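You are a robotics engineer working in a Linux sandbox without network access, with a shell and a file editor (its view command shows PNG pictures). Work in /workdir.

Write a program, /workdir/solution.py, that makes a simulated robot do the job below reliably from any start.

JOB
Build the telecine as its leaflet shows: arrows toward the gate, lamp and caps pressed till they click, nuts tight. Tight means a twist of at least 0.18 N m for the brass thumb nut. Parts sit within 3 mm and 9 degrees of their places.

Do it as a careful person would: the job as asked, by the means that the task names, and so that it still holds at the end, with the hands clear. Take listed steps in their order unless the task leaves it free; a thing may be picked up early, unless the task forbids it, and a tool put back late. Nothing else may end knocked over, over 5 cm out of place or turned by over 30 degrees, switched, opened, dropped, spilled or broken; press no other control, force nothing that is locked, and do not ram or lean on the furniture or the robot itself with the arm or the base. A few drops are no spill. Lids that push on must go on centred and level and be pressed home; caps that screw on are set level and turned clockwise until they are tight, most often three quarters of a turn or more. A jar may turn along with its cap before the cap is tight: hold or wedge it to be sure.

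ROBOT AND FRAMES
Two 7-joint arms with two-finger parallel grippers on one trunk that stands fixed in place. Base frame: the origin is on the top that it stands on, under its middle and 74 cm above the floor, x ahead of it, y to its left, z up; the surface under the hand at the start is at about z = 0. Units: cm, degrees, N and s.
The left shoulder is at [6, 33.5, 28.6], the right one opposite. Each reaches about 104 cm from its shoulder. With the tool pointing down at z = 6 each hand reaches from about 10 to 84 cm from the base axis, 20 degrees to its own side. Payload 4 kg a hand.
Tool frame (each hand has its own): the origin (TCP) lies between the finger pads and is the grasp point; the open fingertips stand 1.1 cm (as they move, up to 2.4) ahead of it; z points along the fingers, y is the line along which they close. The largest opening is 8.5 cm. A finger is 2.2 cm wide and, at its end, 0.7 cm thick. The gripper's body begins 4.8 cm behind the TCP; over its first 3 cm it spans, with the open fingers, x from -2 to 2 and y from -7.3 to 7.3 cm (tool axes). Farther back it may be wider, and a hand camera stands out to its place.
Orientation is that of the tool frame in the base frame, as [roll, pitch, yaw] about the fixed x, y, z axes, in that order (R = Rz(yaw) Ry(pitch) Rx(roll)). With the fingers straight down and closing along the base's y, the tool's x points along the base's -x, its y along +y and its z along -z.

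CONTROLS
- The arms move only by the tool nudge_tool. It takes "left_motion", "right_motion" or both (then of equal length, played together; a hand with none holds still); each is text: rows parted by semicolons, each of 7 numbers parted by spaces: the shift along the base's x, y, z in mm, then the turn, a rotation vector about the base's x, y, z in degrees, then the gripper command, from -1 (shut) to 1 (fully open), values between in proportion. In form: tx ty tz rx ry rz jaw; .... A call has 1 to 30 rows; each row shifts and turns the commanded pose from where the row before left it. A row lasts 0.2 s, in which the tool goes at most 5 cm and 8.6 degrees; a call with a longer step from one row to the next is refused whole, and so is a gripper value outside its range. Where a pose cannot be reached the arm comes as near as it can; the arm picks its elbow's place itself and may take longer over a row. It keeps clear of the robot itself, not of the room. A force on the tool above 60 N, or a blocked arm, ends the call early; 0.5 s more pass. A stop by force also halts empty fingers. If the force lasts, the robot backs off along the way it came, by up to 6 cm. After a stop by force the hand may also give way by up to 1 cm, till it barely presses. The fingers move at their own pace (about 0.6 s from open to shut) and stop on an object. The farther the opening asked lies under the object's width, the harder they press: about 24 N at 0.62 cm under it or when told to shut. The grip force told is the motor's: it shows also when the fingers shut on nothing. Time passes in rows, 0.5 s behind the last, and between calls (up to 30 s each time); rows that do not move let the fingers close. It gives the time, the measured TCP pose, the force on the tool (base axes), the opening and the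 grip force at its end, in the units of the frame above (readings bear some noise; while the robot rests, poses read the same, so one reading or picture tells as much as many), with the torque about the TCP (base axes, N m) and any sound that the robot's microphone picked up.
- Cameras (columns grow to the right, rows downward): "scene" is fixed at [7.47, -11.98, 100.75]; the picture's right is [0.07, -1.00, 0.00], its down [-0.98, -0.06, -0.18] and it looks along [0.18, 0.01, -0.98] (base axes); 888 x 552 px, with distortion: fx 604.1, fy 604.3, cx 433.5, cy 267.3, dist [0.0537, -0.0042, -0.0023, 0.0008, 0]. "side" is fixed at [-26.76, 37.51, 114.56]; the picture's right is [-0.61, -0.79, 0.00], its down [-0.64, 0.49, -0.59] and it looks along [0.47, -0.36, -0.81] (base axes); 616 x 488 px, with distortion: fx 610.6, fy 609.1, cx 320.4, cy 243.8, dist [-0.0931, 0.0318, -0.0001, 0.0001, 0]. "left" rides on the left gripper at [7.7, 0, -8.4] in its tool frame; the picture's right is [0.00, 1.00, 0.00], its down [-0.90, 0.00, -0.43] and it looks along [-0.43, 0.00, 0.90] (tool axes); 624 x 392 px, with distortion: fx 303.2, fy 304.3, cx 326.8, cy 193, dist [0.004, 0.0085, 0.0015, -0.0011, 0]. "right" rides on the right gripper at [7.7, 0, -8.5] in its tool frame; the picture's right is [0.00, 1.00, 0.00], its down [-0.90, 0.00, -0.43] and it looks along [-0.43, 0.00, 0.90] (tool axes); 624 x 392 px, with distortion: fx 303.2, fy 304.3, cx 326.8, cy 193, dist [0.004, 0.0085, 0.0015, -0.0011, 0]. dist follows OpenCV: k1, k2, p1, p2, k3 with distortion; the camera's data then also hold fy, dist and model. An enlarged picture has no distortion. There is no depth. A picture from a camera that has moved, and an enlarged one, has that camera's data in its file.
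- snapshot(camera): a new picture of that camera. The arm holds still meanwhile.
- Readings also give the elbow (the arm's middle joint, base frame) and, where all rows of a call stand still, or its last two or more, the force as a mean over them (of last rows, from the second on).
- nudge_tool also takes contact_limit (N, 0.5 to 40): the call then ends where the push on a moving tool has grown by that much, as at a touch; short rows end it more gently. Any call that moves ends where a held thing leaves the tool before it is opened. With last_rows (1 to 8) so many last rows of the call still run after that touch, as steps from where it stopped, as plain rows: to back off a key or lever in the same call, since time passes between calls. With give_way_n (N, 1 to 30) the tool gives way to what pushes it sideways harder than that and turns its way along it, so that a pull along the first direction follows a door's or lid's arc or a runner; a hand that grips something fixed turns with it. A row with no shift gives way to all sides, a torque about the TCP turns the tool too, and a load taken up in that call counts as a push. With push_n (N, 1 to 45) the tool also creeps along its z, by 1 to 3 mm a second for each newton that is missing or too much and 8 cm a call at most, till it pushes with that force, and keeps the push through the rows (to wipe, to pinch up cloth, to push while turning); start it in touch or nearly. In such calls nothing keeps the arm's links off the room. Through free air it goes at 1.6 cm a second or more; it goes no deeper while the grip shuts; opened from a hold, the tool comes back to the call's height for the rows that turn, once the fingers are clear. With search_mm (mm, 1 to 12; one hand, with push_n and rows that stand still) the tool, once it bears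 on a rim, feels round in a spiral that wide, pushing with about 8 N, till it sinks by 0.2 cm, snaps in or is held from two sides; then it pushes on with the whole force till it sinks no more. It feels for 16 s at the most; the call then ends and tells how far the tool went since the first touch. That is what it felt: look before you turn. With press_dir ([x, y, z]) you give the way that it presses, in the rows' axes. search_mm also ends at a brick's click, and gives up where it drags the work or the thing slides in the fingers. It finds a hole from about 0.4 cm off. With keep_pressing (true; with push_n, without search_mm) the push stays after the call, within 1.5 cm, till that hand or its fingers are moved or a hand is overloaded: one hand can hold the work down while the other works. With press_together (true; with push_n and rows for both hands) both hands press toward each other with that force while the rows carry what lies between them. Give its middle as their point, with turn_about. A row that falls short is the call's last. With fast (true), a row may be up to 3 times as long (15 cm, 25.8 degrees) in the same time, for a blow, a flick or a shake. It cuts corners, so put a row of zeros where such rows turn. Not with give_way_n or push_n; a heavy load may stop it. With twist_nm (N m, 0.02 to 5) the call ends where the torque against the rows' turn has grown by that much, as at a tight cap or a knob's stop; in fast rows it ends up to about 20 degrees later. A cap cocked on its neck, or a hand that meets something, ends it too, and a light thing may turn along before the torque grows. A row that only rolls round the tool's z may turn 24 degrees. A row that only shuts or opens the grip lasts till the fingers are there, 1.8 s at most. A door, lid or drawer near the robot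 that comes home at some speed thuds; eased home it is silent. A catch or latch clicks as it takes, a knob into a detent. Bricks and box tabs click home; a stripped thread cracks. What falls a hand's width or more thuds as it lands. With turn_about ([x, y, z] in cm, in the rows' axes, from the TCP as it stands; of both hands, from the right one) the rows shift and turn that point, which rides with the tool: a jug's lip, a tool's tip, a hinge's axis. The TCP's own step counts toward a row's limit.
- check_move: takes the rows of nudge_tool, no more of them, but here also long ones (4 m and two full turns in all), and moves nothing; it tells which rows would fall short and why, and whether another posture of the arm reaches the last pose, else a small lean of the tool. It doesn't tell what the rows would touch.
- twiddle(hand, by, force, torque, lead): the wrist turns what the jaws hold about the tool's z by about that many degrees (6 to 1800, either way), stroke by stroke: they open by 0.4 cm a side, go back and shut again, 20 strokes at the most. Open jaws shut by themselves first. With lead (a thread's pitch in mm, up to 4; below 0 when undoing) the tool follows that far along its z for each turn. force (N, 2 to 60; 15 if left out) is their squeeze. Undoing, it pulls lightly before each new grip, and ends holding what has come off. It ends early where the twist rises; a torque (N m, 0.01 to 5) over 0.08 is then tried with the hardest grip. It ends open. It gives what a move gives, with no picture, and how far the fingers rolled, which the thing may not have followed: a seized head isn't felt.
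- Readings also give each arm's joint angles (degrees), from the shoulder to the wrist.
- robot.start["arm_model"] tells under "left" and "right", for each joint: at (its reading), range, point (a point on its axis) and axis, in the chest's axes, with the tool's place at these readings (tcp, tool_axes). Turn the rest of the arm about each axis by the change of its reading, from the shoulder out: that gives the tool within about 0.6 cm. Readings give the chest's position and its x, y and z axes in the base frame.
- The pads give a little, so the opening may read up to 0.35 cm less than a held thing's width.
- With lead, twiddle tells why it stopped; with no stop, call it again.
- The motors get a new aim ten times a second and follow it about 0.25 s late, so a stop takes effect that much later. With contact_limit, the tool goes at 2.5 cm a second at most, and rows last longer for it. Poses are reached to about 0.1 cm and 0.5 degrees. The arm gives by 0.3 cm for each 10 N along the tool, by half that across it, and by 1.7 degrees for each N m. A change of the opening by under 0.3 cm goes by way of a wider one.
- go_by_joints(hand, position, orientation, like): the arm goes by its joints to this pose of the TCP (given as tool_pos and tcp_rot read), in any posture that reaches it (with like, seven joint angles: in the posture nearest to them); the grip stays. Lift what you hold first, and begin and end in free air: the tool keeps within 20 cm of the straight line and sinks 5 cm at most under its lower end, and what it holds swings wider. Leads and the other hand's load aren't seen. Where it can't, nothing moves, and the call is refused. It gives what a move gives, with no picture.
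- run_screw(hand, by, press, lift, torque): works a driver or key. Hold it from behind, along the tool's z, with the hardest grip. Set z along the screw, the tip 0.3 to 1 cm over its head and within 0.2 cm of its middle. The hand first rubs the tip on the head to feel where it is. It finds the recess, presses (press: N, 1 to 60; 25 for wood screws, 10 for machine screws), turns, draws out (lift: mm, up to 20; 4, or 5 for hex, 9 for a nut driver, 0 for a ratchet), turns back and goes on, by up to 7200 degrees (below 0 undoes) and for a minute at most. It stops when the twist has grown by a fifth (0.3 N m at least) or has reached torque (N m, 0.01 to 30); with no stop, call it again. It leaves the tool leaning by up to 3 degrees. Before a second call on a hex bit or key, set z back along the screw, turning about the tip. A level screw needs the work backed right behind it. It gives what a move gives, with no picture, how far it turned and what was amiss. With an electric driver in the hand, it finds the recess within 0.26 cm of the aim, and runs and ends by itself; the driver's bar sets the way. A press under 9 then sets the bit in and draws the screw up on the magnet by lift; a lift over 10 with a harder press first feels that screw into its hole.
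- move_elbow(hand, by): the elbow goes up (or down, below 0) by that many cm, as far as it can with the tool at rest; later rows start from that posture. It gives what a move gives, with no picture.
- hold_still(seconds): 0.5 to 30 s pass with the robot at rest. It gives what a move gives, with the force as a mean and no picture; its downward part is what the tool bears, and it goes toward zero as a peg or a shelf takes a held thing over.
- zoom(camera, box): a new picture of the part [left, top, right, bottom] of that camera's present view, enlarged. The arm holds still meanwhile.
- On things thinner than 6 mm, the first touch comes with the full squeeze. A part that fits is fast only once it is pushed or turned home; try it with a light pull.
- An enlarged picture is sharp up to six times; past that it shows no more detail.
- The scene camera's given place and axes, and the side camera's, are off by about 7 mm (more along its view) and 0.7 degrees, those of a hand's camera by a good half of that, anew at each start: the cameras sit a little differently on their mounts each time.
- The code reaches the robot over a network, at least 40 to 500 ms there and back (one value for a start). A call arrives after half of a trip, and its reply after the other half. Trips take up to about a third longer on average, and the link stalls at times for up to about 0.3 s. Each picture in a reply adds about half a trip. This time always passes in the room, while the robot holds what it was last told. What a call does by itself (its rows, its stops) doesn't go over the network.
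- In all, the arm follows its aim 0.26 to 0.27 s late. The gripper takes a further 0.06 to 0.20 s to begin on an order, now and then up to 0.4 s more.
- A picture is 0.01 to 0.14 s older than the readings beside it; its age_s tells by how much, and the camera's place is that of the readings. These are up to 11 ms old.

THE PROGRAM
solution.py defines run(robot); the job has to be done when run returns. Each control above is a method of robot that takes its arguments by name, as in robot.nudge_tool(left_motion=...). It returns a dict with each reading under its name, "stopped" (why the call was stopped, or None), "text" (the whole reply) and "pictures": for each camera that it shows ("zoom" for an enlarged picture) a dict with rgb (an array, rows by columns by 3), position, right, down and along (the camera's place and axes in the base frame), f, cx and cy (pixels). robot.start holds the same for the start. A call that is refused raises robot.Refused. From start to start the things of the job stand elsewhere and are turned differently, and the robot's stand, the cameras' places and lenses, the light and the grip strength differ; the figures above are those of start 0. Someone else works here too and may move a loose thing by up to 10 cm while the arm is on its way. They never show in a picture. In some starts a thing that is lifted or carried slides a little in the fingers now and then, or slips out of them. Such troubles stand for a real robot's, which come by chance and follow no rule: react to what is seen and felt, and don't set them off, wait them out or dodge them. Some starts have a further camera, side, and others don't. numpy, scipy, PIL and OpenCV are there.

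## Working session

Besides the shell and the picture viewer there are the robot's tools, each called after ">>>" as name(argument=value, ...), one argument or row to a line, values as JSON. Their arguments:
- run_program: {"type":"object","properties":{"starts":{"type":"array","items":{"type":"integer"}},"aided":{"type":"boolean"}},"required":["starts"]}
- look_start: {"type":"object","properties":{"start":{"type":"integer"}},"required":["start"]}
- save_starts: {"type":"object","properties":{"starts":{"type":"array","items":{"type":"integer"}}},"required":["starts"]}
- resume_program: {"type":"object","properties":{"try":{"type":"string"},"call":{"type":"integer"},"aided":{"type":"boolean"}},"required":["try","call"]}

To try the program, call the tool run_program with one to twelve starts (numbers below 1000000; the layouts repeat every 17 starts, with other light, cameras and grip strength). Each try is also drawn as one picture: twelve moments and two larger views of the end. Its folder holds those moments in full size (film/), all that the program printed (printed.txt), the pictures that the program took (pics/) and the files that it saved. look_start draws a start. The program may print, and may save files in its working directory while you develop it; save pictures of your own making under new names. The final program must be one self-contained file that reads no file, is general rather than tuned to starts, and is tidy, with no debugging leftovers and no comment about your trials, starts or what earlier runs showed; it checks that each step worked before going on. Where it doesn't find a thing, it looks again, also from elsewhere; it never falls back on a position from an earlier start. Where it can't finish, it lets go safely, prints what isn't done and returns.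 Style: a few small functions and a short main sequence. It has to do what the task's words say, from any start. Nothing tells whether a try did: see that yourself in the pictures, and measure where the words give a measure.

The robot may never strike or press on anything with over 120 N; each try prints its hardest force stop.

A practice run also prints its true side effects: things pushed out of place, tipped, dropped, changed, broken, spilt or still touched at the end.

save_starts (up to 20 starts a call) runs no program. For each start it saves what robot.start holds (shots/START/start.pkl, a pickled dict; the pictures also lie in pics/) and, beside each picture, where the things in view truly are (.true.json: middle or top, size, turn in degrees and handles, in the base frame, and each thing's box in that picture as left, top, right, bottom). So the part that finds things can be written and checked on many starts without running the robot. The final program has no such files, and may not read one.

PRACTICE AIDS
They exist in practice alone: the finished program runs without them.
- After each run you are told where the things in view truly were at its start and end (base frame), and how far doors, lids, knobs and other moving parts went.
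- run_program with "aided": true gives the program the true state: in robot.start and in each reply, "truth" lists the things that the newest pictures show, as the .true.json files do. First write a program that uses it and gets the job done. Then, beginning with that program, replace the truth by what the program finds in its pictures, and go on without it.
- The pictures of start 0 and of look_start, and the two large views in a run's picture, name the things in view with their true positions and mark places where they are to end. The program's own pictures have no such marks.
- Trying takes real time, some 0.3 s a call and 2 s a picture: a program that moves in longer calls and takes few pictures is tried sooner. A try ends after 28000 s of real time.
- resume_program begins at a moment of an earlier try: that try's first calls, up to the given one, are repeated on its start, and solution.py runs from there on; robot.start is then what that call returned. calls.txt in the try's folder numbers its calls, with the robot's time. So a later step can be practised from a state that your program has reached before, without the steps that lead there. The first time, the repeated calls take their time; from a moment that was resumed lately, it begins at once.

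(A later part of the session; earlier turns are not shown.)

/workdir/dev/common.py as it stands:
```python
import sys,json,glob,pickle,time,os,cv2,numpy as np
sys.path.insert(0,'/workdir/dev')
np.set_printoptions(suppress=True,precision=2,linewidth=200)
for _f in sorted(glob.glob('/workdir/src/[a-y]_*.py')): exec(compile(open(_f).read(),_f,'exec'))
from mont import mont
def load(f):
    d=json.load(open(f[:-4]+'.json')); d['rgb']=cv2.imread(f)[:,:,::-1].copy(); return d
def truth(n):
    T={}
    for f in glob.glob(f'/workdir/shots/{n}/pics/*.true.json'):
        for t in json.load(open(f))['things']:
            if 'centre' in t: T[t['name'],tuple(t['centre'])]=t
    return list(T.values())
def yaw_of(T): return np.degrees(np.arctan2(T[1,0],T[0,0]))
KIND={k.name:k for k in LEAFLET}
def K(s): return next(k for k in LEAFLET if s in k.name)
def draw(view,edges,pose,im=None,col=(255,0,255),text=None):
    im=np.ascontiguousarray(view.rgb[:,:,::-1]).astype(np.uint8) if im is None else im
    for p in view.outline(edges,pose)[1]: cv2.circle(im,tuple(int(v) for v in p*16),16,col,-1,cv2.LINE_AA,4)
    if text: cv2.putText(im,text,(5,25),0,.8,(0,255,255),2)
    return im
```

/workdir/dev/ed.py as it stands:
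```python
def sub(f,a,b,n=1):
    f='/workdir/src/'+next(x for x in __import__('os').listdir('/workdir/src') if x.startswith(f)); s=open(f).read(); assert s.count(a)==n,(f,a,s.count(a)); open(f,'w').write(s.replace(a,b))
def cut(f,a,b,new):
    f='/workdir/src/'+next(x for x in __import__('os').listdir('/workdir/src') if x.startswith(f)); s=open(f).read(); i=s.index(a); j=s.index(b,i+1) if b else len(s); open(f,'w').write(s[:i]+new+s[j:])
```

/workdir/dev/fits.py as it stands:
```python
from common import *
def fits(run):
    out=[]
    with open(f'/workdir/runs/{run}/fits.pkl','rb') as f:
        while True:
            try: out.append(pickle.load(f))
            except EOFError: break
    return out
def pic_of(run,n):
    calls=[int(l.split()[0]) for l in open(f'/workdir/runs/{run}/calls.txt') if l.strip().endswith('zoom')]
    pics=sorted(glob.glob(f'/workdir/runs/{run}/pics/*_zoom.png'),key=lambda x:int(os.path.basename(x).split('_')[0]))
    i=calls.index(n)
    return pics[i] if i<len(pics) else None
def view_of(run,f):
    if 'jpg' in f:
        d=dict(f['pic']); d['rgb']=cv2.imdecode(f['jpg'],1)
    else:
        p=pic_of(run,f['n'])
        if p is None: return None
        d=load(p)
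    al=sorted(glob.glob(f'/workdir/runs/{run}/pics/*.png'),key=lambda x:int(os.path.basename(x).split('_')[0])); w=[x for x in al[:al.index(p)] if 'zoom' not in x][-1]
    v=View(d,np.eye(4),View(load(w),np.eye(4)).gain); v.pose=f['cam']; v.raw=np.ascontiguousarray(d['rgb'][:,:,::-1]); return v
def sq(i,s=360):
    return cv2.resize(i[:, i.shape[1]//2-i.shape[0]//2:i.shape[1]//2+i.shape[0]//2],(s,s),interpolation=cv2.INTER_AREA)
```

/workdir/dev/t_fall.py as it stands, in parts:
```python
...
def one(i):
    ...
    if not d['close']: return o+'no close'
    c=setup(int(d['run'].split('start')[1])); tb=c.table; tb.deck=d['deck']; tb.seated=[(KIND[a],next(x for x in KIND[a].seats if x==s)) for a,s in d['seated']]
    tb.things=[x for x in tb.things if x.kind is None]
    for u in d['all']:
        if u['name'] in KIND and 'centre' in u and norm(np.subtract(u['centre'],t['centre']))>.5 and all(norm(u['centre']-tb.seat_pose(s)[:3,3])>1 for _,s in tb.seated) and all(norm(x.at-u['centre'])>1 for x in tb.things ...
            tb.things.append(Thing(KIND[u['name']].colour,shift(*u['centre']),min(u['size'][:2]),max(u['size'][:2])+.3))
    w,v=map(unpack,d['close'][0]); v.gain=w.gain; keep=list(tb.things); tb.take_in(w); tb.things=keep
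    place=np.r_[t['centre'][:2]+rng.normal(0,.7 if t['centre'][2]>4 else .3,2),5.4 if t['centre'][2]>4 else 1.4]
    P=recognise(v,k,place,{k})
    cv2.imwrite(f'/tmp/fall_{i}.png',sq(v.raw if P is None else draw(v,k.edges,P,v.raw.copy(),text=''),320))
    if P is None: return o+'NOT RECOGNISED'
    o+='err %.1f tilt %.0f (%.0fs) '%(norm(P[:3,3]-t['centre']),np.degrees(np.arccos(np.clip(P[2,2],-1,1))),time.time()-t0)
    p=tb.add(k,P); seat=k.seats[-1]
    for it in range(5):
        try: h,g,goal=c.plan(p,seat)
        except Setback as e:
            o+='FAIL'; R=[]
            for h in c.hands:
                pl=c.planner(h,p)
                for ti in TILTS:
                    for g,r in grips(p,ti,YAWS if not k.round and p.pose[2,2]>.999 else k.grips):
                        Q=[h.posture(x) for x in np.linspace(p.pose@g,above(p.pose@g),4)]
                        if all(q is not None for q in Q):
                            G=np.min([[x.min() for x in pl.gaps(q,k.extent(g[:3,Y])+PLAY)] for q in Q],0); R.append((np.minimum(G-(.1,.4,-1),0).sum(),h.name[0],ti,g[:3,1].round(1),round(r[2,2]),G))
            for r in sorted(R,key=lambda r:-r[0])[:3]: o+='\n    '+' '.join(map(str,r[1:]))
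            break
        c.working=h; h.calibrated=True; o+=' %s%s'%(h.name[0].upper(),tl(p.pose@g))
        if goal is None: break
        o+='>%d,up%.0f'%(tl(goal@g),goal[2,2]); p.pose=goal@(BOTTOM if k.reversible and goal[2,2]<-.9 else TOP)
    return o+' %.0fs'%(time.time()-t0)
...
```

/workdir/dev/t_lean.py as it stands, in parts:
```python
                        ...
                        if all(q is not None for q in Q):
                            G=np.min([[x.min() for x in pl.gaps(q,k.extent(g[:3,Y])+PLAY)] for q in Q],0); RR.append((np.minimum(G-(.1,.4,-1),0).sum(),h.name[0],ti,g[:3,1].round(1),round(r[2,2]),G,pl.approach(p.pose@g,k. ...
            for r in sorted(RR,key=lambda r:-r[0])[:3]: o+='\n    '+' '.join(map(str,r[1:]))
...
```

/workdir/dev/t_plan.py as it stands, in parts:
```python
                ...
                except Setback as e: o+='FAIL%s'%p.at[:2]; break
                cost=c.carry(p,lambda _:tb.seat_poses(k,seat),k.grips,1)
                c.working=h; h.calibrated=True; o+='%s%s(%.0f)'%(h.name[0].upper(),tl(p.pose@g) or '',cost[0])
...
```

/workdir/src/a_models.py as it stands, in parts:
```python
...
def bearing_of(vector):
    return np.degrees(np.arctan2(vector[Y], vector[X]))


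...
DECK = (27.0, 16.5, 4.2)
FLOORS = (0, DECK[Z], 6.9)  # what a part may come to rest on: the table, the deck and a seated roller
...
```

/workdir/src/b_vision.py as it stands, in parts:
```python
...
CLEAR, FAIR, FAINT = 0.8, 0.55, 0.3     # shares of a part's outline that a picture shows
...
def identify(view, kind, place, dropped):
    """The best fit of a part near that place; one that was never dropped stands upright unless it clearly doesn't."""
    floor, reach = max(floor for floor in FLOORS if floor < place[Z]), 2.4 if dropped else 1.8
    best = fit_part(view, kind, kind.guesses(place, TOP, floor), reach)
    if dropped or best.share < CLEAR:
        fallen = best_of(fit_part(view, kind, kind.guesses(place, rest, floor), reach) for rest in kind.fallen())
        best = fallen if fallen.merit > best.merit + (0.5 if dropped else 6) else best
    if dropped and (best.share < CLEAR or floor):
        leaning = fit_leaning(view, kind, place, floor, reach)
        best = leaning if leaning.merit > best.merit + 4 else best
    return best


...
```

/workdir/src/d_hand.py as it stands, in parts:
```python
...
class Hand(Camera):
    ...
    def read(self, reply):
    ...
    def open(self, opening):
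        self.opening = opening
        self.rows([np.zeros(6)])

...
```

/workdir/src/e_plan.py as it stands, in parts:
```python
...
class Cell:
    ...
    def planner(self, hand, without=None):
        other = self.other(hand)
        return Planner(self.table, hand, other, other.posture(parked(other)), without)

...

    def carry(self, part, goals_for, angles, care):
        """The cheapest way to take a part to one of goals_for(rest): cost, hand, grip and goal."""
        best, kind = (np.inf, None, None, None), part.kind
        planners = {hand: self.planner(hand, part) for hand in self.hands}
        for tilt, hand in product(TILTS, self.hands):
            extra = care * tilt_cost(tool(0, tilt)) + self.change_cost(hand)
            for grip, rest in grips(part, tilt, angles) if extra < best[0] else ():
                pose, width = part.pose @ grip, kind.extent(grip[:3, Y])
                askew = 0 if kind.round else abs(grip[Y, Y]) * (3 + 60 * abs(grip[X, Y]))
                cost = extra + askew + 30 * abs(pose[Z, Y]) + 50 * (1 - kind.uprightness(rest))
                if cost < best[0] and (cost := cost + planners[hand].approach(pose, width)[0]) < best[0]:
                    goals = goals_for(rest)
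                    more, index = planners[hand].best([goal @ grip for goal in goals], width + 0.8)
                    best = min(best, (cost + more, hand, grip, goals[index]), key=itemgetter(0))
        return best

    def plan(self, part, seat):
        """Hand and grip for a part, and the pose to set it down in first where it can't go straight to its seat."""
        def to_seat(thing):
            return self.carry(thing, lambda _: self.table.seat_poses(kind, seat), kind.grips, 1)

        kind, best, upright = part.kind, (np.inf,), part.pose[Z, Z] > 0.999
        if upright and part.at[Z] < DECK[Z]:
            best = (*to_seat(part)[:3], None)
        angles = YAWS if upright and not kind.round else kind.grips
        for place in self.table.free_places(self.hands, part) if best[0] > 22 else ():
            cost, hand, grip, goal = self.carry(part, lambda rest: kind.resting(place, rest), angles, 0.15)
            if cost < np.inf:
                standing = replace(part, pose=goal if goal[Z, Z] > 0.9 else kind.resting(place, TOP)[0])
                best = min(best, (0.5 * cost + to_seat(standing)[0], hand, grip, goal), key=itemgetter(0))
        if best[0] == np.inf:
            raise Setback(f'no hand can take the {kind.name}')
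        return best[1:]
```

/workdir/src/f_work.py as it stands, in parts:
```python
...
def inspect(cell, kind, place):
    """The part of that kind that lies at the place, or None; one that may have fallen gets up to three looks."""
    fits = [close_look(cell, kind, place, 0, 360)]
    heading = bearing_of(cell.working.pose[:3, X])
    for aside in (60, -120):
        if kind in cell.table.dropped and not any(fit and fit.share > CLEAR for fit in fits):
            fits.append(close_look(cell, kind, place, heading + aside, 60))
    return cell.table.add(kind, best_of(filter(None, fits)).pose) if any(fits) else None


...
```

```bash
cd /workdir && cat > dev/tmp.py <<'EOF'
exec(open('/workdir/dev/ed.py').read())
sub('e','def carry(self, part, goals_for, angles, care):','def carry(self, planners, part, goals_for, angles, care):')
sub('e','''        planners = {hand: self.planner(hand, part) for hand in self.hands}
''','')
sub('e','self.carry(thing, lambda','self.carry(planners, thing, lambda')
sub('e','self.carry(part, lambda','self.carry(planners, part, lambda')
sub('e','''        kind, best, upright = part.kind''','''        planners = {hand: self.planner(hand, part) for hand in self.hands}
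        kind, best, upright = part.kind''')
sub('b','floor, reach = max(floor for floor in FLOORS if floor < place[Z]), 2.4 if dropped else 1.8','''floor = max(floor for floor in FLOORS if floor < min(place[Z], kind.seats[0][Z]))
    reach = 2.4 if dropped else 1.8''')
sub('f','''    heading = bearing_of(cell.working.pose[:3, X])
''','''    heading, sure = bearing_of(cell.working.pose[:3, X]), CLEAR if place[Z] < DECK[Z] else 0.9
''')
sub('f','fit and fit.share > CLEAR for','fit and fit.share > sure for')
EOF
python3 dev/tmp.py; sed -i 's/c.carry(p,/c.carry({h:c.planner(h,p) for h in c.hands},p,/' dev/t_plan.py; python3 dev/t_lean.py; sed -i 's/P=recognise(v,k,place,{k})/P=recognise(v,k,place,{k}); P=P and P.pose/; s/; R=\[\]/; RR=[]/; s/R\.append/RR.append/; s/sorted(R,/sorted(RR,/' dev/t_fall.py; timeout 560 python3 dev/t_fall.py 2>&1 | cut -c1-150
```

```text
019_start16 0.97 [26.38 -2.99  6.22] [0.01 0.68 0.74] L0>-42,up1 L0
019_start0 0.80 [ 26.77 -13.28   6.2 ] [-0.99  0.14  0.02] L-30>59,up1 L0
019_start9 0.81 [22.46 -0.12  6.06] [ 0.19  0.85 -0.49] L0>-30,up-0 R40>-50,up1 R0
019_start9 0.72 [23.36  0.06  8.96] [-0.23  0.8  -0.56] L0>-35,up-0 R-30>60,up1 R0
0 steel  [21.3, 6.8, 1.2] t0: err 0.0 tilt 0 (3s)  L0 4s
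1 brass  [42.5, 8.2, 0.7] t0: err 0.0 tilt 0 (4s)  L0 4s
2 red fi [33.4, -6.1, 6.0] t45: err 0.0 tilt 45 (10s)  L0>-45,up1 L0 11s
3 green  [32.0, 9.4, 1.6] t0: err 0.0 tilt 0 (6s)  L0 6s
4 blue l [48.5, -8.9, 1.2] t90: err 0.1 tilt 90 (6s)  R-30>60,up1 R0 11s
5 orange [11.1, -29.7, 1.8] t90: err 0.2 tilt 90 (3s) FAIL
    l 60 [ 0.  0. -1.] 0 [ 0.82  0.36 16.92]
    l -50 [0. 0. 1.] 0 [ 0.2   0.28 16.86]
    l 50 [ 0.  0. -1.] 0 [ 0.95  0.28 16.86] 5s
6 black  [27.0, -7.4, 5.0] t180: err 0.0 tilt 180 (11s)  L40>-50,up-0 L-30>60,up1 L0 23s
7 white  [36.6, -7.4, 5.4] t0: err 0.1 tilt 0 (10s)  L0>0,up1 L0 17s
8 steel  [20.6, -26.2, 1.6] t90: err 0.2 tilt 90 (4s)  L-40>50,up-1 L0 8s
9 green  [51.5, 17.8, 1.3] t90: err 0.0 tilt 90 (4s)  L10>10,up0 L-30>60,up1 L0 9s
10 blue l [34.6, -34.1, 1.6] t180: err 0.1 tilt 180 (4s)  R-30>60,up0 R-30>60,up1 R0 9s
11 orange [38.2, 26.1, 1.2] t180: err 0.1 tilt 0 (3s)  L0 3s
12 black  [23.4, -14.9, 5.0] t0: err 0.1 tilt 0 (17s)  L0>0,up1 L0 21s
13 white  [35.3, -4.1, 5.3] t90: err 0.2 tilt 91 (16s)  L-39>51,up1 L0 23s
14 steel  [32.3, -12.7, 5.4] t180: err 0.1 tilt 0 (15s) FAIL
    l 40 [-1.   0.3  0. ] 1 [-0.05 14.46 15.07]
    r -40 [ 1.  -0.3  0. ] 1 [-0.05 11.3  15.56]
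    r 40 [-1.   0.3  0. ] 1 [-0.05 13.   15.56] 18s
15 brass  [36.4, -28.8, 4.9] t0: err 0.1 tilt 0 (14s)  R-10>-10,up1 R0 20s
16 red fi [24.4, -0.3, 0.7] t90: err 0.0 tilt 90 (4s)  L-10>-10,up0 L-30>60,up1 L0 9s
17 blue l [46.4, -20.3, 1.6] t0: err 0.1 tilt 0 (4s)  R0 4s
18 black  [15.2, -15.1, 0.8] t0: err 0.1 tilt 0 (3s)  L0 3s
19 steel  [26.2, 8.3, 1.2] t0: err 0.0 tilt 0 (3s)  L0 4s
20 brass  [31.6, 16.5, 0.7] t0: err 0.1 tilt 0 (3s)  L0 4s
21 red fi [-1.4, -7.5, 0.7] t90: err 0.1 tilt 90 (4s) FAIL
    l 10 [0. 1. 0.] 0 [ 0.9  -0.86 -0.08]
    l -10 [-0. -1.  0.] 0 [ 0.9  -0.86 -0.81]
    r 0 [-0. -1.  0.] 0 [ 0.84 -0.94  0.36] 4s
22 blue l [12.8, -28.3, 1.2] t90: err 0.1 tilt 90 (5s)  R-40>50,up1 R0 6s
23 orange [31.4, 0.7, 1.2] t0: err 0.1 tilt 0 (3s)  L0 3s
24 black  [19.4, -1.1, 0.8] t90: err 0.1 tilt 90 (3s)  L-10>-10,up-0 L40>-50,up1 L0 16s
25 white  [14.9, -19.1, 5.3] t90: err 0.1 tilt 90 (8s)  L-30>60,up-1 L0 13s
26 steel  [28.8, -5.7, 5.9] t21: err 0.1 tilt 22 (7s)  L0>17,up1 L0 12s
27 brass  [48.3, 8.3, 0.7] t180: err 0.1 tilt 180 (4s)  L40>-50,up-0 L40>-50,up1 L0 16s
28 green  [44.0, -11.1, 1.3] t90: err 0.1 tilt 90 (4s) FAIL
    l 0 [0. 1. 0.] 0 [ 1.08 23.67  0.25]
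    l 0 [-0. -1.  0.] 0 [ 1.08 23.67  6.31]
    l 10 [0. 1. 0.] 0 [ 0.95 22.18  2.66] 8s
29 orange [32.7, 18.9, 1.2] t0: err 0.2 tilt 0 (3s)  L0 4s
30 white  [16.5, -4.6, 1.2] t0: err 0.0 tilt 0 (3s)  L0 3s
31 brass  [30.0, 19.3, 0.7] t0: err 0.1 tilt 0 (3s)  L0 4s
32 red fi [50.7, -10.4, 0.7] t90: err 0.1 tilt 90 (4s)  L50>-40,up1 L0 7s
33 blue l [12.6, -11.4, 1.6] t0: err 0.1 tilt 0 (5s)  L0 5s
34 orange [42.8, -16.4, 1.9] t90: err 0.2 tilt 90 (3s)  L-10>-10,up-0 L-30>60,up1 L0 14s
35 black  [14.9, -1.2, 0.8] t0: err 0.0 tilt 0 (3s)  L0 4s
36 steel  [22.8, 2.9, 5.8] t90: err 0.1 tilt 90 (8s)  R-30>60,up-1 L0 12s
37 brass  [17.5, -9.0, 4.9] t180: err 0.2 tilt 180 (8s)  L-40>50,up0 L-40>50,up1 L0 21s
38 red fi [6.5, -0.2, 2.0] t180: err 0.1 tilt 180 (5s) FAIL
    r 50 [-0. -1.  0.] 0 [ 1.01 -0.81  0.37]
    r 40 [-0. -1.  0.] 0 [ 1.29 -0.84  0.35]
    r 30 [-0. -1.  0.] 0 [ 1.45 -0.88  0.3 ] 5s
39 orange [30.1, -33.2, 1.2] t0: err 0.1 tilt 0 (2s)  R-10 3s
40 black  [11.7, -17.2, 0.8] t180: err 0.2 tilt 180 (2s)  L-30>60,up0 L-30>60,up1 L0 13s
41 steel  [25.9, -14.2, 5.7] t90: NOT RECOGNISED
42 brass  [26.7, -7.3, 5.7] t20: err 0.2 tilt 15 (9s)  L0>-15,up1 L0 16s
43 red fi [42.6, -19.4, 0.7] t90: err 0.1 tilt 90 (4s)  L10>10,up-0 R-30>60,up1 L0 11s
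44 green  [24.3, -9.7, 5.5] t90: err 0.2 tilt 90 (9s)  L0>0,up0 R-30>60,up1 R0 13s
45 blue l [14.2, 10.7, 1.6] t0: err 0.0 tilt 0 (6s) FAIL
    l 10 [1. 0. 0.] 1 [1.78 6.6  9.96]
    l 10 [1.  0.3 0. ] 1 [1.81 6.21 8.8 ]
    l 10 [-0.9 -0.5  0. ] 1 [1.81 5.8  9.09] 11s
46 orange [28.0, 1.2, 5.4] t0: err 0.1 tilt 0 (10s)  L0>0,up1 L0 16s
47 black  [12.0, -4.8, 0.8] t0: err 0.1 tilt 0 (3s)  L0 3s
48 white  [28.3, 15.7, 1.2] t0: err 0.0 tilt 0 (4s)  L0 5s
49 steel  [17.2, -2.6, 1.6] t90: err 0.1 tilt 90 (3s)  L40>-50,up1 L0 6s
50 brass  [39.6, 26.0, 0.7] t180: err 0.1 tilt 180 (3s)  L40>-50,up-0 R40>-50,up1 R0 16s
51 red fi [18.3, 0.0, 2.2] t90: err 0.2 tilt 90 (9s)  L0>-43,up-0 L0>0,up-0 L0>0,up-0 L0>0,up-0 L0>0,up-0 23s
52 green  [29.3, 7.1, 5.8] t0: err 0.0 tilt 0 (10s)  L-20>-20,up1 L0 15s
53 blue l [29.9, 12.9, 1.2] t90: err 0.1 tilt 90 (4s)  L0>0,up0 L-40>50,up1 L0 9s
54 orange [37.1, 1.1, 5.4] t180: err 0.1 tilt 0 (7s)  L-10>-10,up1 L0 13s
55 black  [37.2, -23.8, 0.8] t0: err 0.1 tilt 0 (4s)  R0 5s
```

```bash
cd /workdir && cat build.sh && wc -l src/*.py && cat src/a_models.py src/b_vision.py
```

```text
#!/bin/sh
cd /workdir
if [ "$1" = final ]; then cat src/[a-y]_*.py > solution.py; else cat src/[a-z]_*.py > solution.py; fi
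python3 -c "import solution" && wc -l solution.py
  212 src/a_models.py
  300 src/b_vision.py
  123 src/c_room.py
  178 src/d_hand.py
  206 src/e_plan.py
  387 src/f_work.py
   66 src/z_debug.py
 1472 total
"""Builds the telecine: finds its base and parts in pictures and seats the parts in the leaflet's order.

Lengths are in cm and angles in degrees; a pose is a 4 x 4 matrix in the robot's base frame.
"""
import re
from dataclasses import dataclass, replace
from functools import cache, cached_property
from itertools import chain, islice, product
from operator import itemgetter
from typing import NamedTuple

import cv2
import numpy as np
from numpy.linalg import inv, norm
from scipy import ndimage
from scipy.optimize import least_squares
from scipy.spatial.distance import cdist
from scipy.spatial.transform import Rotation


class Setback(Exception):
    """A step did not work out."""


# ---------------------------------------------------------------- poses

X, Y, Z = range(3)
UP = np.eye(3)[Z]


def unit(vectors):
    return vectors / (norm(vectors, axis=-1, keepdims=True) + 1e-9)


def shift(x=0.0, y=0.0, z=0.0):
    pose = np.eye(4)
    pose[:3, 3] = x, y, z
    return pose


def turn(axis, degrees):
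    return nudged(np.eye(4), np.eye(6)[3 + axis] * degrees)


def placed(position, rotation):
    pose = shift(*position)
    pose[:3, :3] = rotation[:3, :3]
    return pose


def nudged(pose, change):
    """The pose shifted by change[:3] and turned about its origin by the rotation vector change[3:]."""
    return placed(pose[:3, 3] + change[:3], cv2.Rodrigues(np.radians(change[3:]))[0] @ pose[:3, :3])


def change_between(start, end):
    """What nudged() needs to make the one pose into the other."""
    rotation = Rotation.from_matrix(end[:3, :3] @ start[:3, :3].T)
    return np.r_[end[:3, 3] - start[:3, 3], rotation.as_rotvec(degrees=True)]


def near(one, other, cm, degrees=360):
    change = change_between(one, other)
    return norm(change[:3]) < cm and norm(change[3:]) < degrees


def moved(pose, points):
    return np.asarray(points) @ pose[:3, :3].T + pose[:3, 3]


def bearing_of(vector):
    return np.degrees(np.arctan2(vector[Y], vector[X]))


# ---------------------------------------------------------------- the telecine

def ring(radius):
    angles = np.radians(np.arange(0, 360, 10))
    return radius * np.c_[np.cos(angles), np.sin(angles)]


def rectangle(length, width):
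    return np.array([(1, -1), (1, 1), (-1, 1), (-1, -1)]) * [length / 2, width / 2]


def edge(start, end, one_face, other_face, spacing=0.2, sharp=True):
    """Samples of a straight edge: rows of point, direction, the normals of its two faces, sharpness."""
    span = end - start
    count = max(1, round(norm(span) / spacing))
    return [np.r_[start + span * (i + 0.5) / count, unit(span), one_face, other_face, sharp]
            for i in range(count)]


def body(*levels):
    """The edges of an upright body, given as cross-sections with their heights from the bottom up."""
    rims = [np.c_[corners, np.full(len(corners), z)] for corners, z in levels]
    outward = unit(np.cross(np.roll(rims[0], -1, 0) - rims[0], UP))
    rows = []
    for rim, facing in zip(rims, [-1] + [0] * (len(rims) - 2) + [1]):
        for a, b, side in zip(rim, np.roll(rim, -1, 0), outward):
            rows += edge(a, b, facing * UP if facing else side, side)
    for low, high in zip(rims[::2], rims[1::2]):
        for a, b, side, before in zip(low, high, outward, np.roll(outward, 1, 0)):
            rows += edge(a, b, before, side, sharp=len(low) == 4)
    return rows


def turned(*profile):
    """The edges of a round body, given as the radii and heights at both ends of each stretch of its wall."""
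    return body(*((ring(radius), z) for radius, z in profile))


def block(length, width, bottom, top):
    """The edges of a block, which look a little smaller for being rounded."""
    face = rectangle(length - 0.07, width - 0.07)
    return body((face, bottom + 0.03), (face, top - 0.03))


def mark(shapes, distance, *sides, spacing=0.07):
    """The edges of shapes on those sides of a part, at that distance from its middle."""
    rows = []
    for corners, side in product(shapes, sides):
        points = moved(side, np.c_[corners, np.full(len(corners), distance)])
        for a, b in zip(points, np.roll(points, -1, 0)):
            rows += edge(a, b, side[:3, Z], side[:3, Z], spacing)
    return rows


@dataclass(eq=False)
class Kind:
    """A kind of part. Its frame has the origin in its middle, z up and its arrow along y."""
    name: str
    colour: str
    size: tuple
    edges: list
    seats: list             # x, y, z and yaw of the seated part in the frame of the deck
    depth: float            # from the top of its post or socket down to its seat
    tip: float              # height of the fingertips over its foot
    shade: float = 0.6      # its usual brightness
    symmetry: int = 15      # the least turn after which it fits again
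    grips: range = range(0, 360, 15)    # the directions in which the fingers may close on it
    round: bool = True
    reversible: bool = False
    fastening: str = ''

    def __post_init__(self):
        self.edges = np.array(self.edges)

    def extent(self, direction):
        """Its size along a direction of its own frame."""
        across = norm(direction[:2]) * self.size[X] if self.round else abs(direction[:2]) @ self.size[:2]
        return across + abs(direction[Z]) * self.size[Z]

    def uprightness(self, pose):
        return abs(pose[Z, Z]) if self.reversible else pose[Z, Z]

    def resting(self, place, rest, floor=0.0, yaws=range(0, 360, 15)):
        """Its poses when it rests at that place with that side up."""
        return [placed((*place[:2], floor + self.extent(rest[Z, :3]) / 2), turn(Z, yaw) @ rest) for yaw in yaws]

    def guesses(self, place, rest, floor):
        """The resting poses that look different."""
        period = self.symmetry if abs(rest[Z, Z]) > 0.9 else 180 if self.reversible else 360
        return self.resting(place, rest, floor, range(0, period, 10))

    def fallen(self):
        """The ways it can rest other than upright."""
        sides = self.grips[:1 if self.round else self.symmetry // 90]
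        return [turn(X, 90) @ turn(Z, -side) for side in sides] + [BOTTOM] * (not self.reversible)


TOP, BOTTOM = np.eye(4), turn(X, 180)
RIGHT, FRONT, LEFT = (turn(Z, yaw) @ turn(X, 90) for yaw in (90, 180, 270))
ARROW = mark([[(0, 1.07), (-0.69, -0.4), (0.69, -0.4)]], 1.6, TOP)
FINS = mark([rectangle(3.33, 2.35), rectangle(2.32, 2.35), rectangle(1.96, 2.35)], 1.6, TOP, spacing=0.2)
RAILS = [rectangle(3.2, 0.2) + (0, 0.29), rectangle(1.1, 0.8) - (0, 0.5), rectangle(3.2, 0.2) - (0, 1.3)]
SQUARE = dict(grips=range(0, 360, 90), round=False)
LEAFLET = [
    Kind('steel sprocket', 'plain', (3.0, 3.0, 2.4),
         turned((1.5, -1.2), (1.5, -0.57), (1.5, 0.57), (1.5, 1.2)) + mark([rectangle(0.88, 0.88)], 1.2, TOP, BOTTOM),
         [(-6.3, -1.8, 5.7, 0), (6.3, -1.8, 5.7, 0)], depth=3.6, tip=0.4, shade=0.7, symmetry=90,
         grips=range(15, 360, 30), reversible=True),
    Kind('brass thumb nut', 'brass', (2.5, 2.5, 1.4),
         turned((1.24, -0.3), (1.19, 0.67)) + mark([ring(0.34)], 0.7, TOP, BOTTOM) + mark([ring(0.8)], 0.7, BOTTOM),
         [(-6.3, -1.8, 7.6, 0), (6.3, -1.8, 7.6, 0)], depth=1.2, tip=0.35, fastening='screw'),
    Kind('red film gate', 'red', (1.4, 4.6, 4.0), block(1.35, 4.6, -2, 2) + mark(RAILS, 0.67, RIGHT, LEFT, spacing=0.2),
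         [(0, 0, 6.2, 90)], depth=1.6, tip=1.9, symmetry=180, **SQUARE),
    Kind('green lens block', 'green', (2.6, 2.6, 3.2),
         block(2.6, 2.6, -1.6, 1.6) + ARROW + mark([ring(0.88) + (0, 0.2)], 1.3, FRONT),
         [(0, -4.4, 5.8, 0)], depth=0.8, tip=1.2, symmetry=360, **SQUARE),
    Kind('blue lamp block', 'blue', (3.4, 2.4, 3.2),
         block(3.4, 2.4, -1.6, 1) + ARROW + FINS + mark([rectangle(2.22, 1.32)], 1.2, FRONT),
         [(0, 4.4, 5.8, 180)], depth=0.8, tip=1.2, symmetry=360, fastening='click', **SQUARE),
    Kind('orange cleaning roller', 'orange', (3.8, 3.8, 2.4),
         turned((1.85, -1.15), (1.85, 1.15)) + mark([ring(0.9), ring(0.44)], 1.2, TOP, BOTTOM),
         [(-9.7, 4.2, 5.7, 0), (9.7, 4.2, 5.7, 0)], depth=3.25, tip=0.5, reversible=True),
    Kind('black roller cap', 'plain', (1.7, 1.7, 1.6), turned((0.85, -0.8), (0.82, 0.74)) + mark([ring(0.29)], 0.8, BOTTOM),
         [(-9.7, 4.2, 7.8, 0), (9.7, 4.2, 7.8, 0)], depth=0.75, tip=0.4, shade=0.23, fastening='click'),
    Kind('white guide roller', 'plain', (2.4, 2.4, 2.4),
         turned((1.2, -1.2), (1.2, -0.8), (1.2, 0.8), (1.2, 1.2)) + mark([ring(0.34)], 1.2, TOP, BOTTOM),
         [(-11.2, -5.4, 5.7, 0), (11.2, -5.4, 5.7, 0)], depth=2.8, tip=0.25, shade=0.95, reversible=True),
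]

DECK = (27.0, 16.5, 4.2)
FLOORS = (0, DECK[Z], 6.9)  # what a part may come to rest on: the table, the deck and a seated roller
HALF_PATH = np.array([(6.3, 0), (7.6, -0.6), (9.5, -5.8), (11, -6.8), (12.4, -6), (12.2, -4), (8, 2.8),
                      (7.7, 5), (9, 6.4), (13.1, 6.6)])
PATH_CORNERS = np.c_[np.r_[HALF_PATH[::-1] * [-1, 1], HALF_PATH], np.full(20, DECK[Z])]
FILM_PATH = np.concatenate([edge(a, b, UP, UP)[1:-1] for a, b in zip(PATH_CORNERS, PATH_CORNERS[1:])])
ORANGE_DISC = (9.7, 4.2)    # printed on the deck on both sides of its middle


# ---------------------------------------------------------------- pictures

TABLE_COLOUR = np.float32([125, 152, 138])
HUES = {'red': (-20, 13), 'orange': (15, 36), 'brass': (36, 70), 'green': (105, 165), 'blue': (190, 250)}
STANDING = (1, 1, 0, 0, 0, 10)      # how freely a fit may shift and turn a thing that rests on something level
LEANING = (1, 1, 0.3, 10, 10, 10)
SLIDING = (0.003, 0.003, 0.5, 0, 0, 0)
FIXED = (0, 0, 0, 0, 0, 0)
CLEAR, FAIR, FAINT = 0.8, 0.55, 0.3     # shares of a part's outline that a picture shows


class View:
    """A picture with its camera; fix corrects the camera's given pose, and gain its colours."""

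    def __init__(self, picture, fix, gain=None):
        axes = Rotation.from_matrix(np.transpose([picture[key] for key in ('right', 'down', 'along')]))
        self.pose = placed(picture['position'], axes.as_matrix()) @ fix
        self.rgb = cv2.GaussianBlur(np.float32(picture['rgb']), (0, 0), 0.7)
        self.gain = colour_gain(self.rgb) if gain is None else gain
        self.focal = np.array([picture['f'], picture.get('fy', picture['f'])])
        self.middle = np.array([picture['cx'], picture['cy']]) - 0.5
        self.dist = np.array(picture.get('dist', [0] * 5), float)
        self.size = np.array(self.rgb.shape[1::-1])
        self.rough_scale = self.focal[0] / self.pose[Z, 3]

    def pixels(self, points, fix=np.eye(4)):
        x, y, z = moved(inv(self.pose @ fix), points).T
        x, y = np.clip([x, y] / np.maximum(z, 0.1), -1.5, 1.5)
        (k1, k2, p1, p2, _), r = self.dist, x * x + y * y
        gain = 1 + k1 * r + k2 * r * r + 2 * (p1 * y + p2 * x)
        return np.stack([x * gain + p2 * r, y * gain + p1 * r], -1) * self.focal + self.middle

    def point(self, pixel, height):
        """The point at that height which the pixel shows."""
        flat = cv2.undistortPoints(np.reshape((pixel - self.middle) / self.focal, (1, 1, 2)), np.eye(3), self.dist)
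        ray = self.pose[:3, :3] @ np.r_[flat.ravel(), 1]
        return self.pose[:3, 3] + ray * (height - self.pose[Z, 3]) / min(ray[Z], -0.01)

    def scale(self, points):
        """Pixels per cm at the points."""
        return self.focal[0] / np.maximum(moved(inv(self.pose), points)[..., Z], 1)

    def shows(self, pixels):
        return np.all((pixels >= 0) & (pixels <= self.size - 1), -1)

    def outline(self, edges, pose, fix=np.eye(4)):
        """The edge samples that face the camera: their points, and their pixels, normals and weights in the picture."""
        sight = unit(moved(inv(pose), self.pose[:3, 3]) - edges[:, :3])
        one, other = (np.sum(sight * edges[:, i:i + 3], 1) for i in (6, 9))
        facing = np.where(edges[:, 12], np.maximum(one, other) / 0.35, one * other < 0).clip(0, 1)
        pixels = self.pixels(moved(pose, edges[:, :3]), fix)
        shown = (facing > 0.2) & self.shows(pixels)
        edges, pixels = edges[shown], pixels[shown]
        along = self.pixels(moved(pose, edges[:, :3] + 0.2 * edges[:, 3:6]), fix) - pixels
        return edges[:, :3], pixels, unit(along)[:, ::-1] * [1, -1], norm(along, axis=1) * facing[shown]

    @cached_property
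    def colours(self):
        return colour_masks(self)

    @cached_property
    def field(self):
        return edge_field(self.rgb)


def sampled(image, pixels):
    return ndimage.map_coordinates(image, [pixels[..., 1], pixels[..., 0]], order=int(image.dtype != bool))


def edge_field(rgb):
    """Squared colour gradients as complex numbers, whose angle is twice that of the edge's normal."""
    shades = np.log(cv2.GaussianBlur(rgb, (0, 0), 0.9) + 25)
    return np.sum((np.gradient(shades, axis=1) + 1j * np.gradient(shades, axis=0)) ** 2, -1)


def edge_response(view, strips, normals):
    """How strongly the colour changes along each strip, and not beside it; an edge gives more than one."""
    field = sampled(view.field, strips) * (normals @ [1, -1j])[:, None] ** 2
    return np.sqrt((field.real - 0.6 * abs(field)).clip(0)) / 0.02


def line_response(view, strips, _):
    shades = ndimage.gaussian_filter1d(np.log(sampled(view.rgb.mean(-1), strips) + 1), 3)
    before, after = np.roll(shades, 22, 1), np.roll(shades, -22, 1)
    return ((before + after) / 2 - shades) * (np.minimum(before, after) - shades > abs(before - after)) / 0.07


def traced(view, edges, pose, fix, reach, response):
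    """Looks across each edge sample for its mark in the picture; gives points, found pixels and normals per cm."""
    points, pixels, normals, _ = view.outline(edges, pose, fix)
    scale = view.scale(moved(pose, points))[:, None]
    steps = np.arange(-reach - 0.25, reach + 0.25, 0.01)
    strips = pixels[:, None] + (normals * scale)[:, None] * steps[:, None]
    strength = response(view, strips, normals)
    peaks = (strength > 1) & (strength == ndimage.maximum_filter1d(strength, 5)) & (abs(steps) <= reach)
    merit = peaks * strength.clip(0) ** 0.25 * (1 - 0.5 * abs(steps) / reach)
    rows = np.flatnonzero(merit.any(1))
    best = merit[rows].argmax(1)
    a, b, c = (strength[rows, best + i] for i in (-1, 0, 1))
    offsets = steps[best] + 0.005 * (c - a) / (2 * b - a - c + 1e-9)
    return points[rows], pixels[rows] + (normals * scale)[rows] * offsets[:, None], (normals / scale)[rows]


def fitted(views, edges, pose, reaches, response, freedom=STANDING, camera_freedom=FIXED):
    """Fits an outline to pictures of one camera; gives its pose, the camera's fix and the samples that agree."""
    spread = np.r_[freedom, camera_freedom]
    basis = np.diag(spread)[:, spread > 0]

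    def state(values):
        change = basis @ values
        return nudged(pose, change[:6]), nudged(np.eye(4), change[6:])

    def misses(values):
        thing, fix = state(values)
        return np.concatenate([np.sum((view.pixels(moved(thing, points), fix) - pixels) * normals, 1)
                               for view, (points, pixels, normals) in zip(views, marks)])

    def residuals(values):
        miss = misses(values)
        return np.r_[miss / np.hypot(1, 3 * miss / reach) / 0.04, values]

    values = np.zeros(basis.shape[1])
    for reach in reaches:
        marks = [traced(view, edges, *state(values), reach, response) for view in views]
        values = least_squares(residuals, values, method='lm', ftol=1e-4).x
    return *state(values), np.sum(abs(misses(values)) < 0.05)


def fit_deck(views, deck, reach=1.0, **freedoms):
    """Fits the film path printed on the deck; gives the deck's pose, the camera's fix and the share of it found."""
    deck, fix, count = fitted(views, FILM_PATH, deck, np.geomspace(reach, 0.12, 6), line_response, **freedoms)
    return deck, fix, count / len(FILM_PATH) / len(views)


def matches(view, kind, poses, reach):
    """Slides each pose level by up to reach to where its outline suits the picture; gives the best ones first."""
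    shrink = 14 / view.scale(poses[0][:3, 3])
    field = edge_field(cv2.resize(view.rgb, None, fx=shrink, fy=shrink, interpolation=cv2.INTER_AREA))
    half = int(14 * reach)
    field = np.pad(field / (abs(field) + 0.05 ** 2), (half, half + 1)).astype(np.complex64)
    windows = np.lib.stride_tricks.sliding_window_view(field, (2 * half + 1,) * 2)
    beyond, found = norm(np.indices(windows.shape[2:]) - half, axis=0) > half, []
    for pose in poses:
        _, pixels, normals, weights = view.outline(kind.edges, pose)
        columns, rows = ((pixels + 0.5) * shrink).astype(int).T
        scores = np.tensordot(np.complex64(weights * (normals @ [1, -1j]) ** 2), windows[rows, columns], 1).real
        scores[beyond] = -np.inf
        offset = np.subtract(np.unravel_index(scores.argmax(), scores.shape)[::-1], half) / shrink
        middle = view.point(view.pixels(pose[:3, 3]) + offset, pose[Z, 3])
        found.append((scores.max() - 0.3 * weights.sum(), placed(middle, pose)))
    return [pose for _, pose in sorted(found, key=lambda match: -match[0])]


class Fit(NamedTuple):
    merit: float    # the length of outline that the picture shows, less the length that it lacks
    share: float    # the share of the outline that it shows
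    pose: np.ndarray
    kind: Kind


def judged(view, kind, pose):
    """How well the outline and the colour of a part at that pose suit the picture."""
    _, pixels, normals, weights = view.outline(kind.edges, pose)
    scale, inside = view.scale(pose[:3, 3]), view.pixels(moved(pose, 0.8 * kind.edges[:, :3]))
    _, masks, value = view.colours
    if np.mean(sampled(masks[kind.colour], inside) & (sampled(value, inside) < 2.2 * kind.shade)) < 0.4:
        return Fit(-np.inf, 0, pose, kind)
    strips = pixels[:, None] + normals[:, None] * scale * np.linspace(-0.05, 0.05, 5)[:, None]
    strength = edge_response(view, strips, normals).max(1)
    return Fit(weights @ np.log(strength.clip(0.4, 3) / 1.3) / scale,
               weights @ (strength > 1) / (weights.sum() + 0.5 * scale), pose, kind)


def best_of(options):
    return max(options, key=itemgetter(0))


def fit_part(view, kind, poses, reach, freedom=STANDING):
    """The best fit of a part near those poses."""
    return best_of(judged(view, kind, fitted([view], kind.edges, guess, (0.2, 0.12, 0.08), edge_response, freedom)[0])
                   for guess in matches(view, kind, poses, reach)[:6])


def fit_leaning(view, kind, place, floor, reach):
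    """The best fit of a part that may lean any way, narrowed down from rotations all round."""
    turns = Rotation.random(1500, np.random.default_rng(0)).as_rotvec(degrees=True)
    poses = [kind.resting(place, nudged(TOP, np.r_[0, 0, 0, by]), floor + 0.2, [0])[0] for by in turns]
    for part in (0.13, 0.05):
        poses = [nudged(pose, np.r_[0, 0, 0, part * by]) for pose in matches(view, kind, poses, reach)[:12]
                 for by in turns[:25]]
    return fit_part(view, kind, poses, 1, LEANING)


def identify(view, kind, place, dropped):
    """The best fit of a part near that place; one that was never dropped stands upright unless it clearly doesn't."""
    floor = max(floor for floor in FLOORS if floor < min(place[Z], kind.seats[0][Z]))
    reach = 2.4 if dropped else 1.8
    best = fit_part(view, kind, kind.guesses(place, TOP, floor), reach)
    if dropped or best.share < CLEAR:
        fallen = best_of(fit_part(view, kind, kind.guesses(place, rest, floor), reach) for rest in kind.fallen())
        best = fallen if fallen.merit > best.merit + (0.5 if dropped else 6) else best
    if dropped and (best.share < CLEAR or floor):
        leaning = fit_leaning(view, kind, place, floor, reach)
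        best = leaning if leaning.merit > best.merit + 4 else best
    return best


def recognise(view, kind, place, dropped):
    """The fit of a part of that kind near the place, or None where none fits or one of another kind fits better."""
    fit = identify(view, kind, place, kind in dropped)
    rivals = (identify(view, other, place, other in dropped) for other in LEAFLET
              if other.colour == kind.colour and other is not kind and fit.share < CLEAR)
    if fit.share < FAIR or any(rival.merit > fit.merit and near(rival.pose, fit.pose, 1.5) for rival in rivals):
        return None
    return fit


def difference(before, now, points):
    """How unlike each point looks in two pictures, where both show it."""
    shown = before.shows(before.pixels(points)) & now.shows(now.pixels(points))
    old, new = (np.log([sampled(channel, view.pixels(points)) + 40 for channel in cv2.split(view.rgb)]).T
                for view in (before, now))
    return np.ma.array(norm(new - old - np.median((new - old)[shown], 0), axis=1), mask=~shown)


def greenness(rgb):
    return cv2.GaussianBlur(np.log(rgb + 3) @ np.float32([-0.5, 1, -0.5]), (0, 0), 1)


def colour_gain(rgb):
    """The factors that give the table its usual colour."""
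    green, warmth = greenness(rgb), np.log(rgb + 3) @ np.float32([1, 0, -1])
    likely = (green < 0.25) & (abs(warmth) < 0.5) & (rgb[..., 1] > 60)
    likely &= green > max(0.04, np.percentile(green * likely, 80))
    return TABLE_COLOUR / np.median(rgb[likely], 0) if likely.mean() > 0.03 else 1


def colour_masks(view):
    """Which pixels show the bare table, which each colour of part, and how bright they are."""
    rgb = view.rgb * view.gain
    hue, saturation, value = cv2.split(cv2.cvtColor(rgb / 255, cv2.COLOR_RGB2HSV))
    bridge = cv2.getStructuringElement(cv2.MORPH_ELLIPSE, (int(1.3 * view.rough_scale) | 1,) * 2)
    masks = {colour: cv2.morphologyEx(np.uint8((saturation > 0.33) & ((hue - low) % 360 < high - low)),
                                      cv2.MORPH_CLOSE, bridge) > 0 for colour, (low, high) in HUES.items()}
    dull = ~np.any(list(masks.values()), 0)
    table = dull & (greenness(rgb) > 0.085) & (abs(hue - 145) < 45) & (value > 0.17)
    table &= value > 0.7 * ndimage.maximum_filter(value * table, 5)
    return table, dict(masks, plain=dull & ~table), value


@dataclass(eq=False)
class Thing:
    """Something that a picture shows; it has a kind once a close look has told what it is."""
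    colour: str
    pose: np.ndarray
    width: float
    length: float
    shade: float = 0.5
    bare: float = 1.0       # the share of bare table around it
    kind: Kind = None

    @property
    def at(self):
        return self.pose[:3, 3]


def patches(view, colour, mask, table, value, height):
    """The patches of a mask as things at that height."""
    labels, _ = ndimage.label(ndimage.binary_opening(mask, np.ones((3, 3))))
    for label, box in enumerate(ndimage.find_objects(labels), 1):
        pixels = np.argwhere(labels[box] == label)[:, ::-1] + (box[1].start, box[0].start)
        middle, sides, _ = cv2.minAreaRect(pixels)
        point = view.point(np.array(middle), height)
        scale = view.scale(point)
        width, length = (np.sort(sides) + 1) / scale
        if scale > 3 and width > 1 and length < 9 and view.shows(pixels - 1).all() and view.shows(pixels + 1).all():
            box = tuple(slice(max(0, part.start - int(scale) - 2), part.stop + int(scale) + 2) for part in box)
            gap = ndimage.distance_transform_edt(labels[box] != label) / scale
            yield Thing(colour, shift(*point), width, length, np.percentile(value[box][gap == 0], 70),
                        table[box][abs(gap - 0.8) < 0.25].mean())


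def spot_decks(view):
    """The likeliest poses of the deck that would explain a pair of orange discs."""
    table, _, value = view.colours
    warmth = cv2.GaussianBlur(np.log(view.rgb + 8) @ np.float32([1, 0, -1]), (0, 0), 0.25 * view.rough_scale)
    warm = ndimage.white_tophat(warmth, int(4.5 * view.rough_scale)) > 0.2
    discs = [disc.at[:2] for disc in patches(view, 'orange', warm, table, value, DECK[Z])
             if disc.bare < 0.4 and disc.length < 5.5]

    def bare(deck, grown):
        corners = rectangle(DECK[X] + grown, DECK[Y] + grown)
        rim = np.array(mark([corners], DECK[Z] / 2, TOP, spacing=1))[:, :3]
        return sampled(table, view.pixels(moved(deck, rim))).mean()

    decks = [shift(*(a + b) / 2) @ turn(Z, bearing_of(b - a)) @ shift(y=-ORANGE_DISC[Y])
             for a, b in product(discs, discs) if abs(norm(b - a) - 2 * ORANGE_DISC[X]) < 1.5]
    return sorted(decks, key=lambda deck: bare(deck, -4) - bare(deck, 5))[:3]
```

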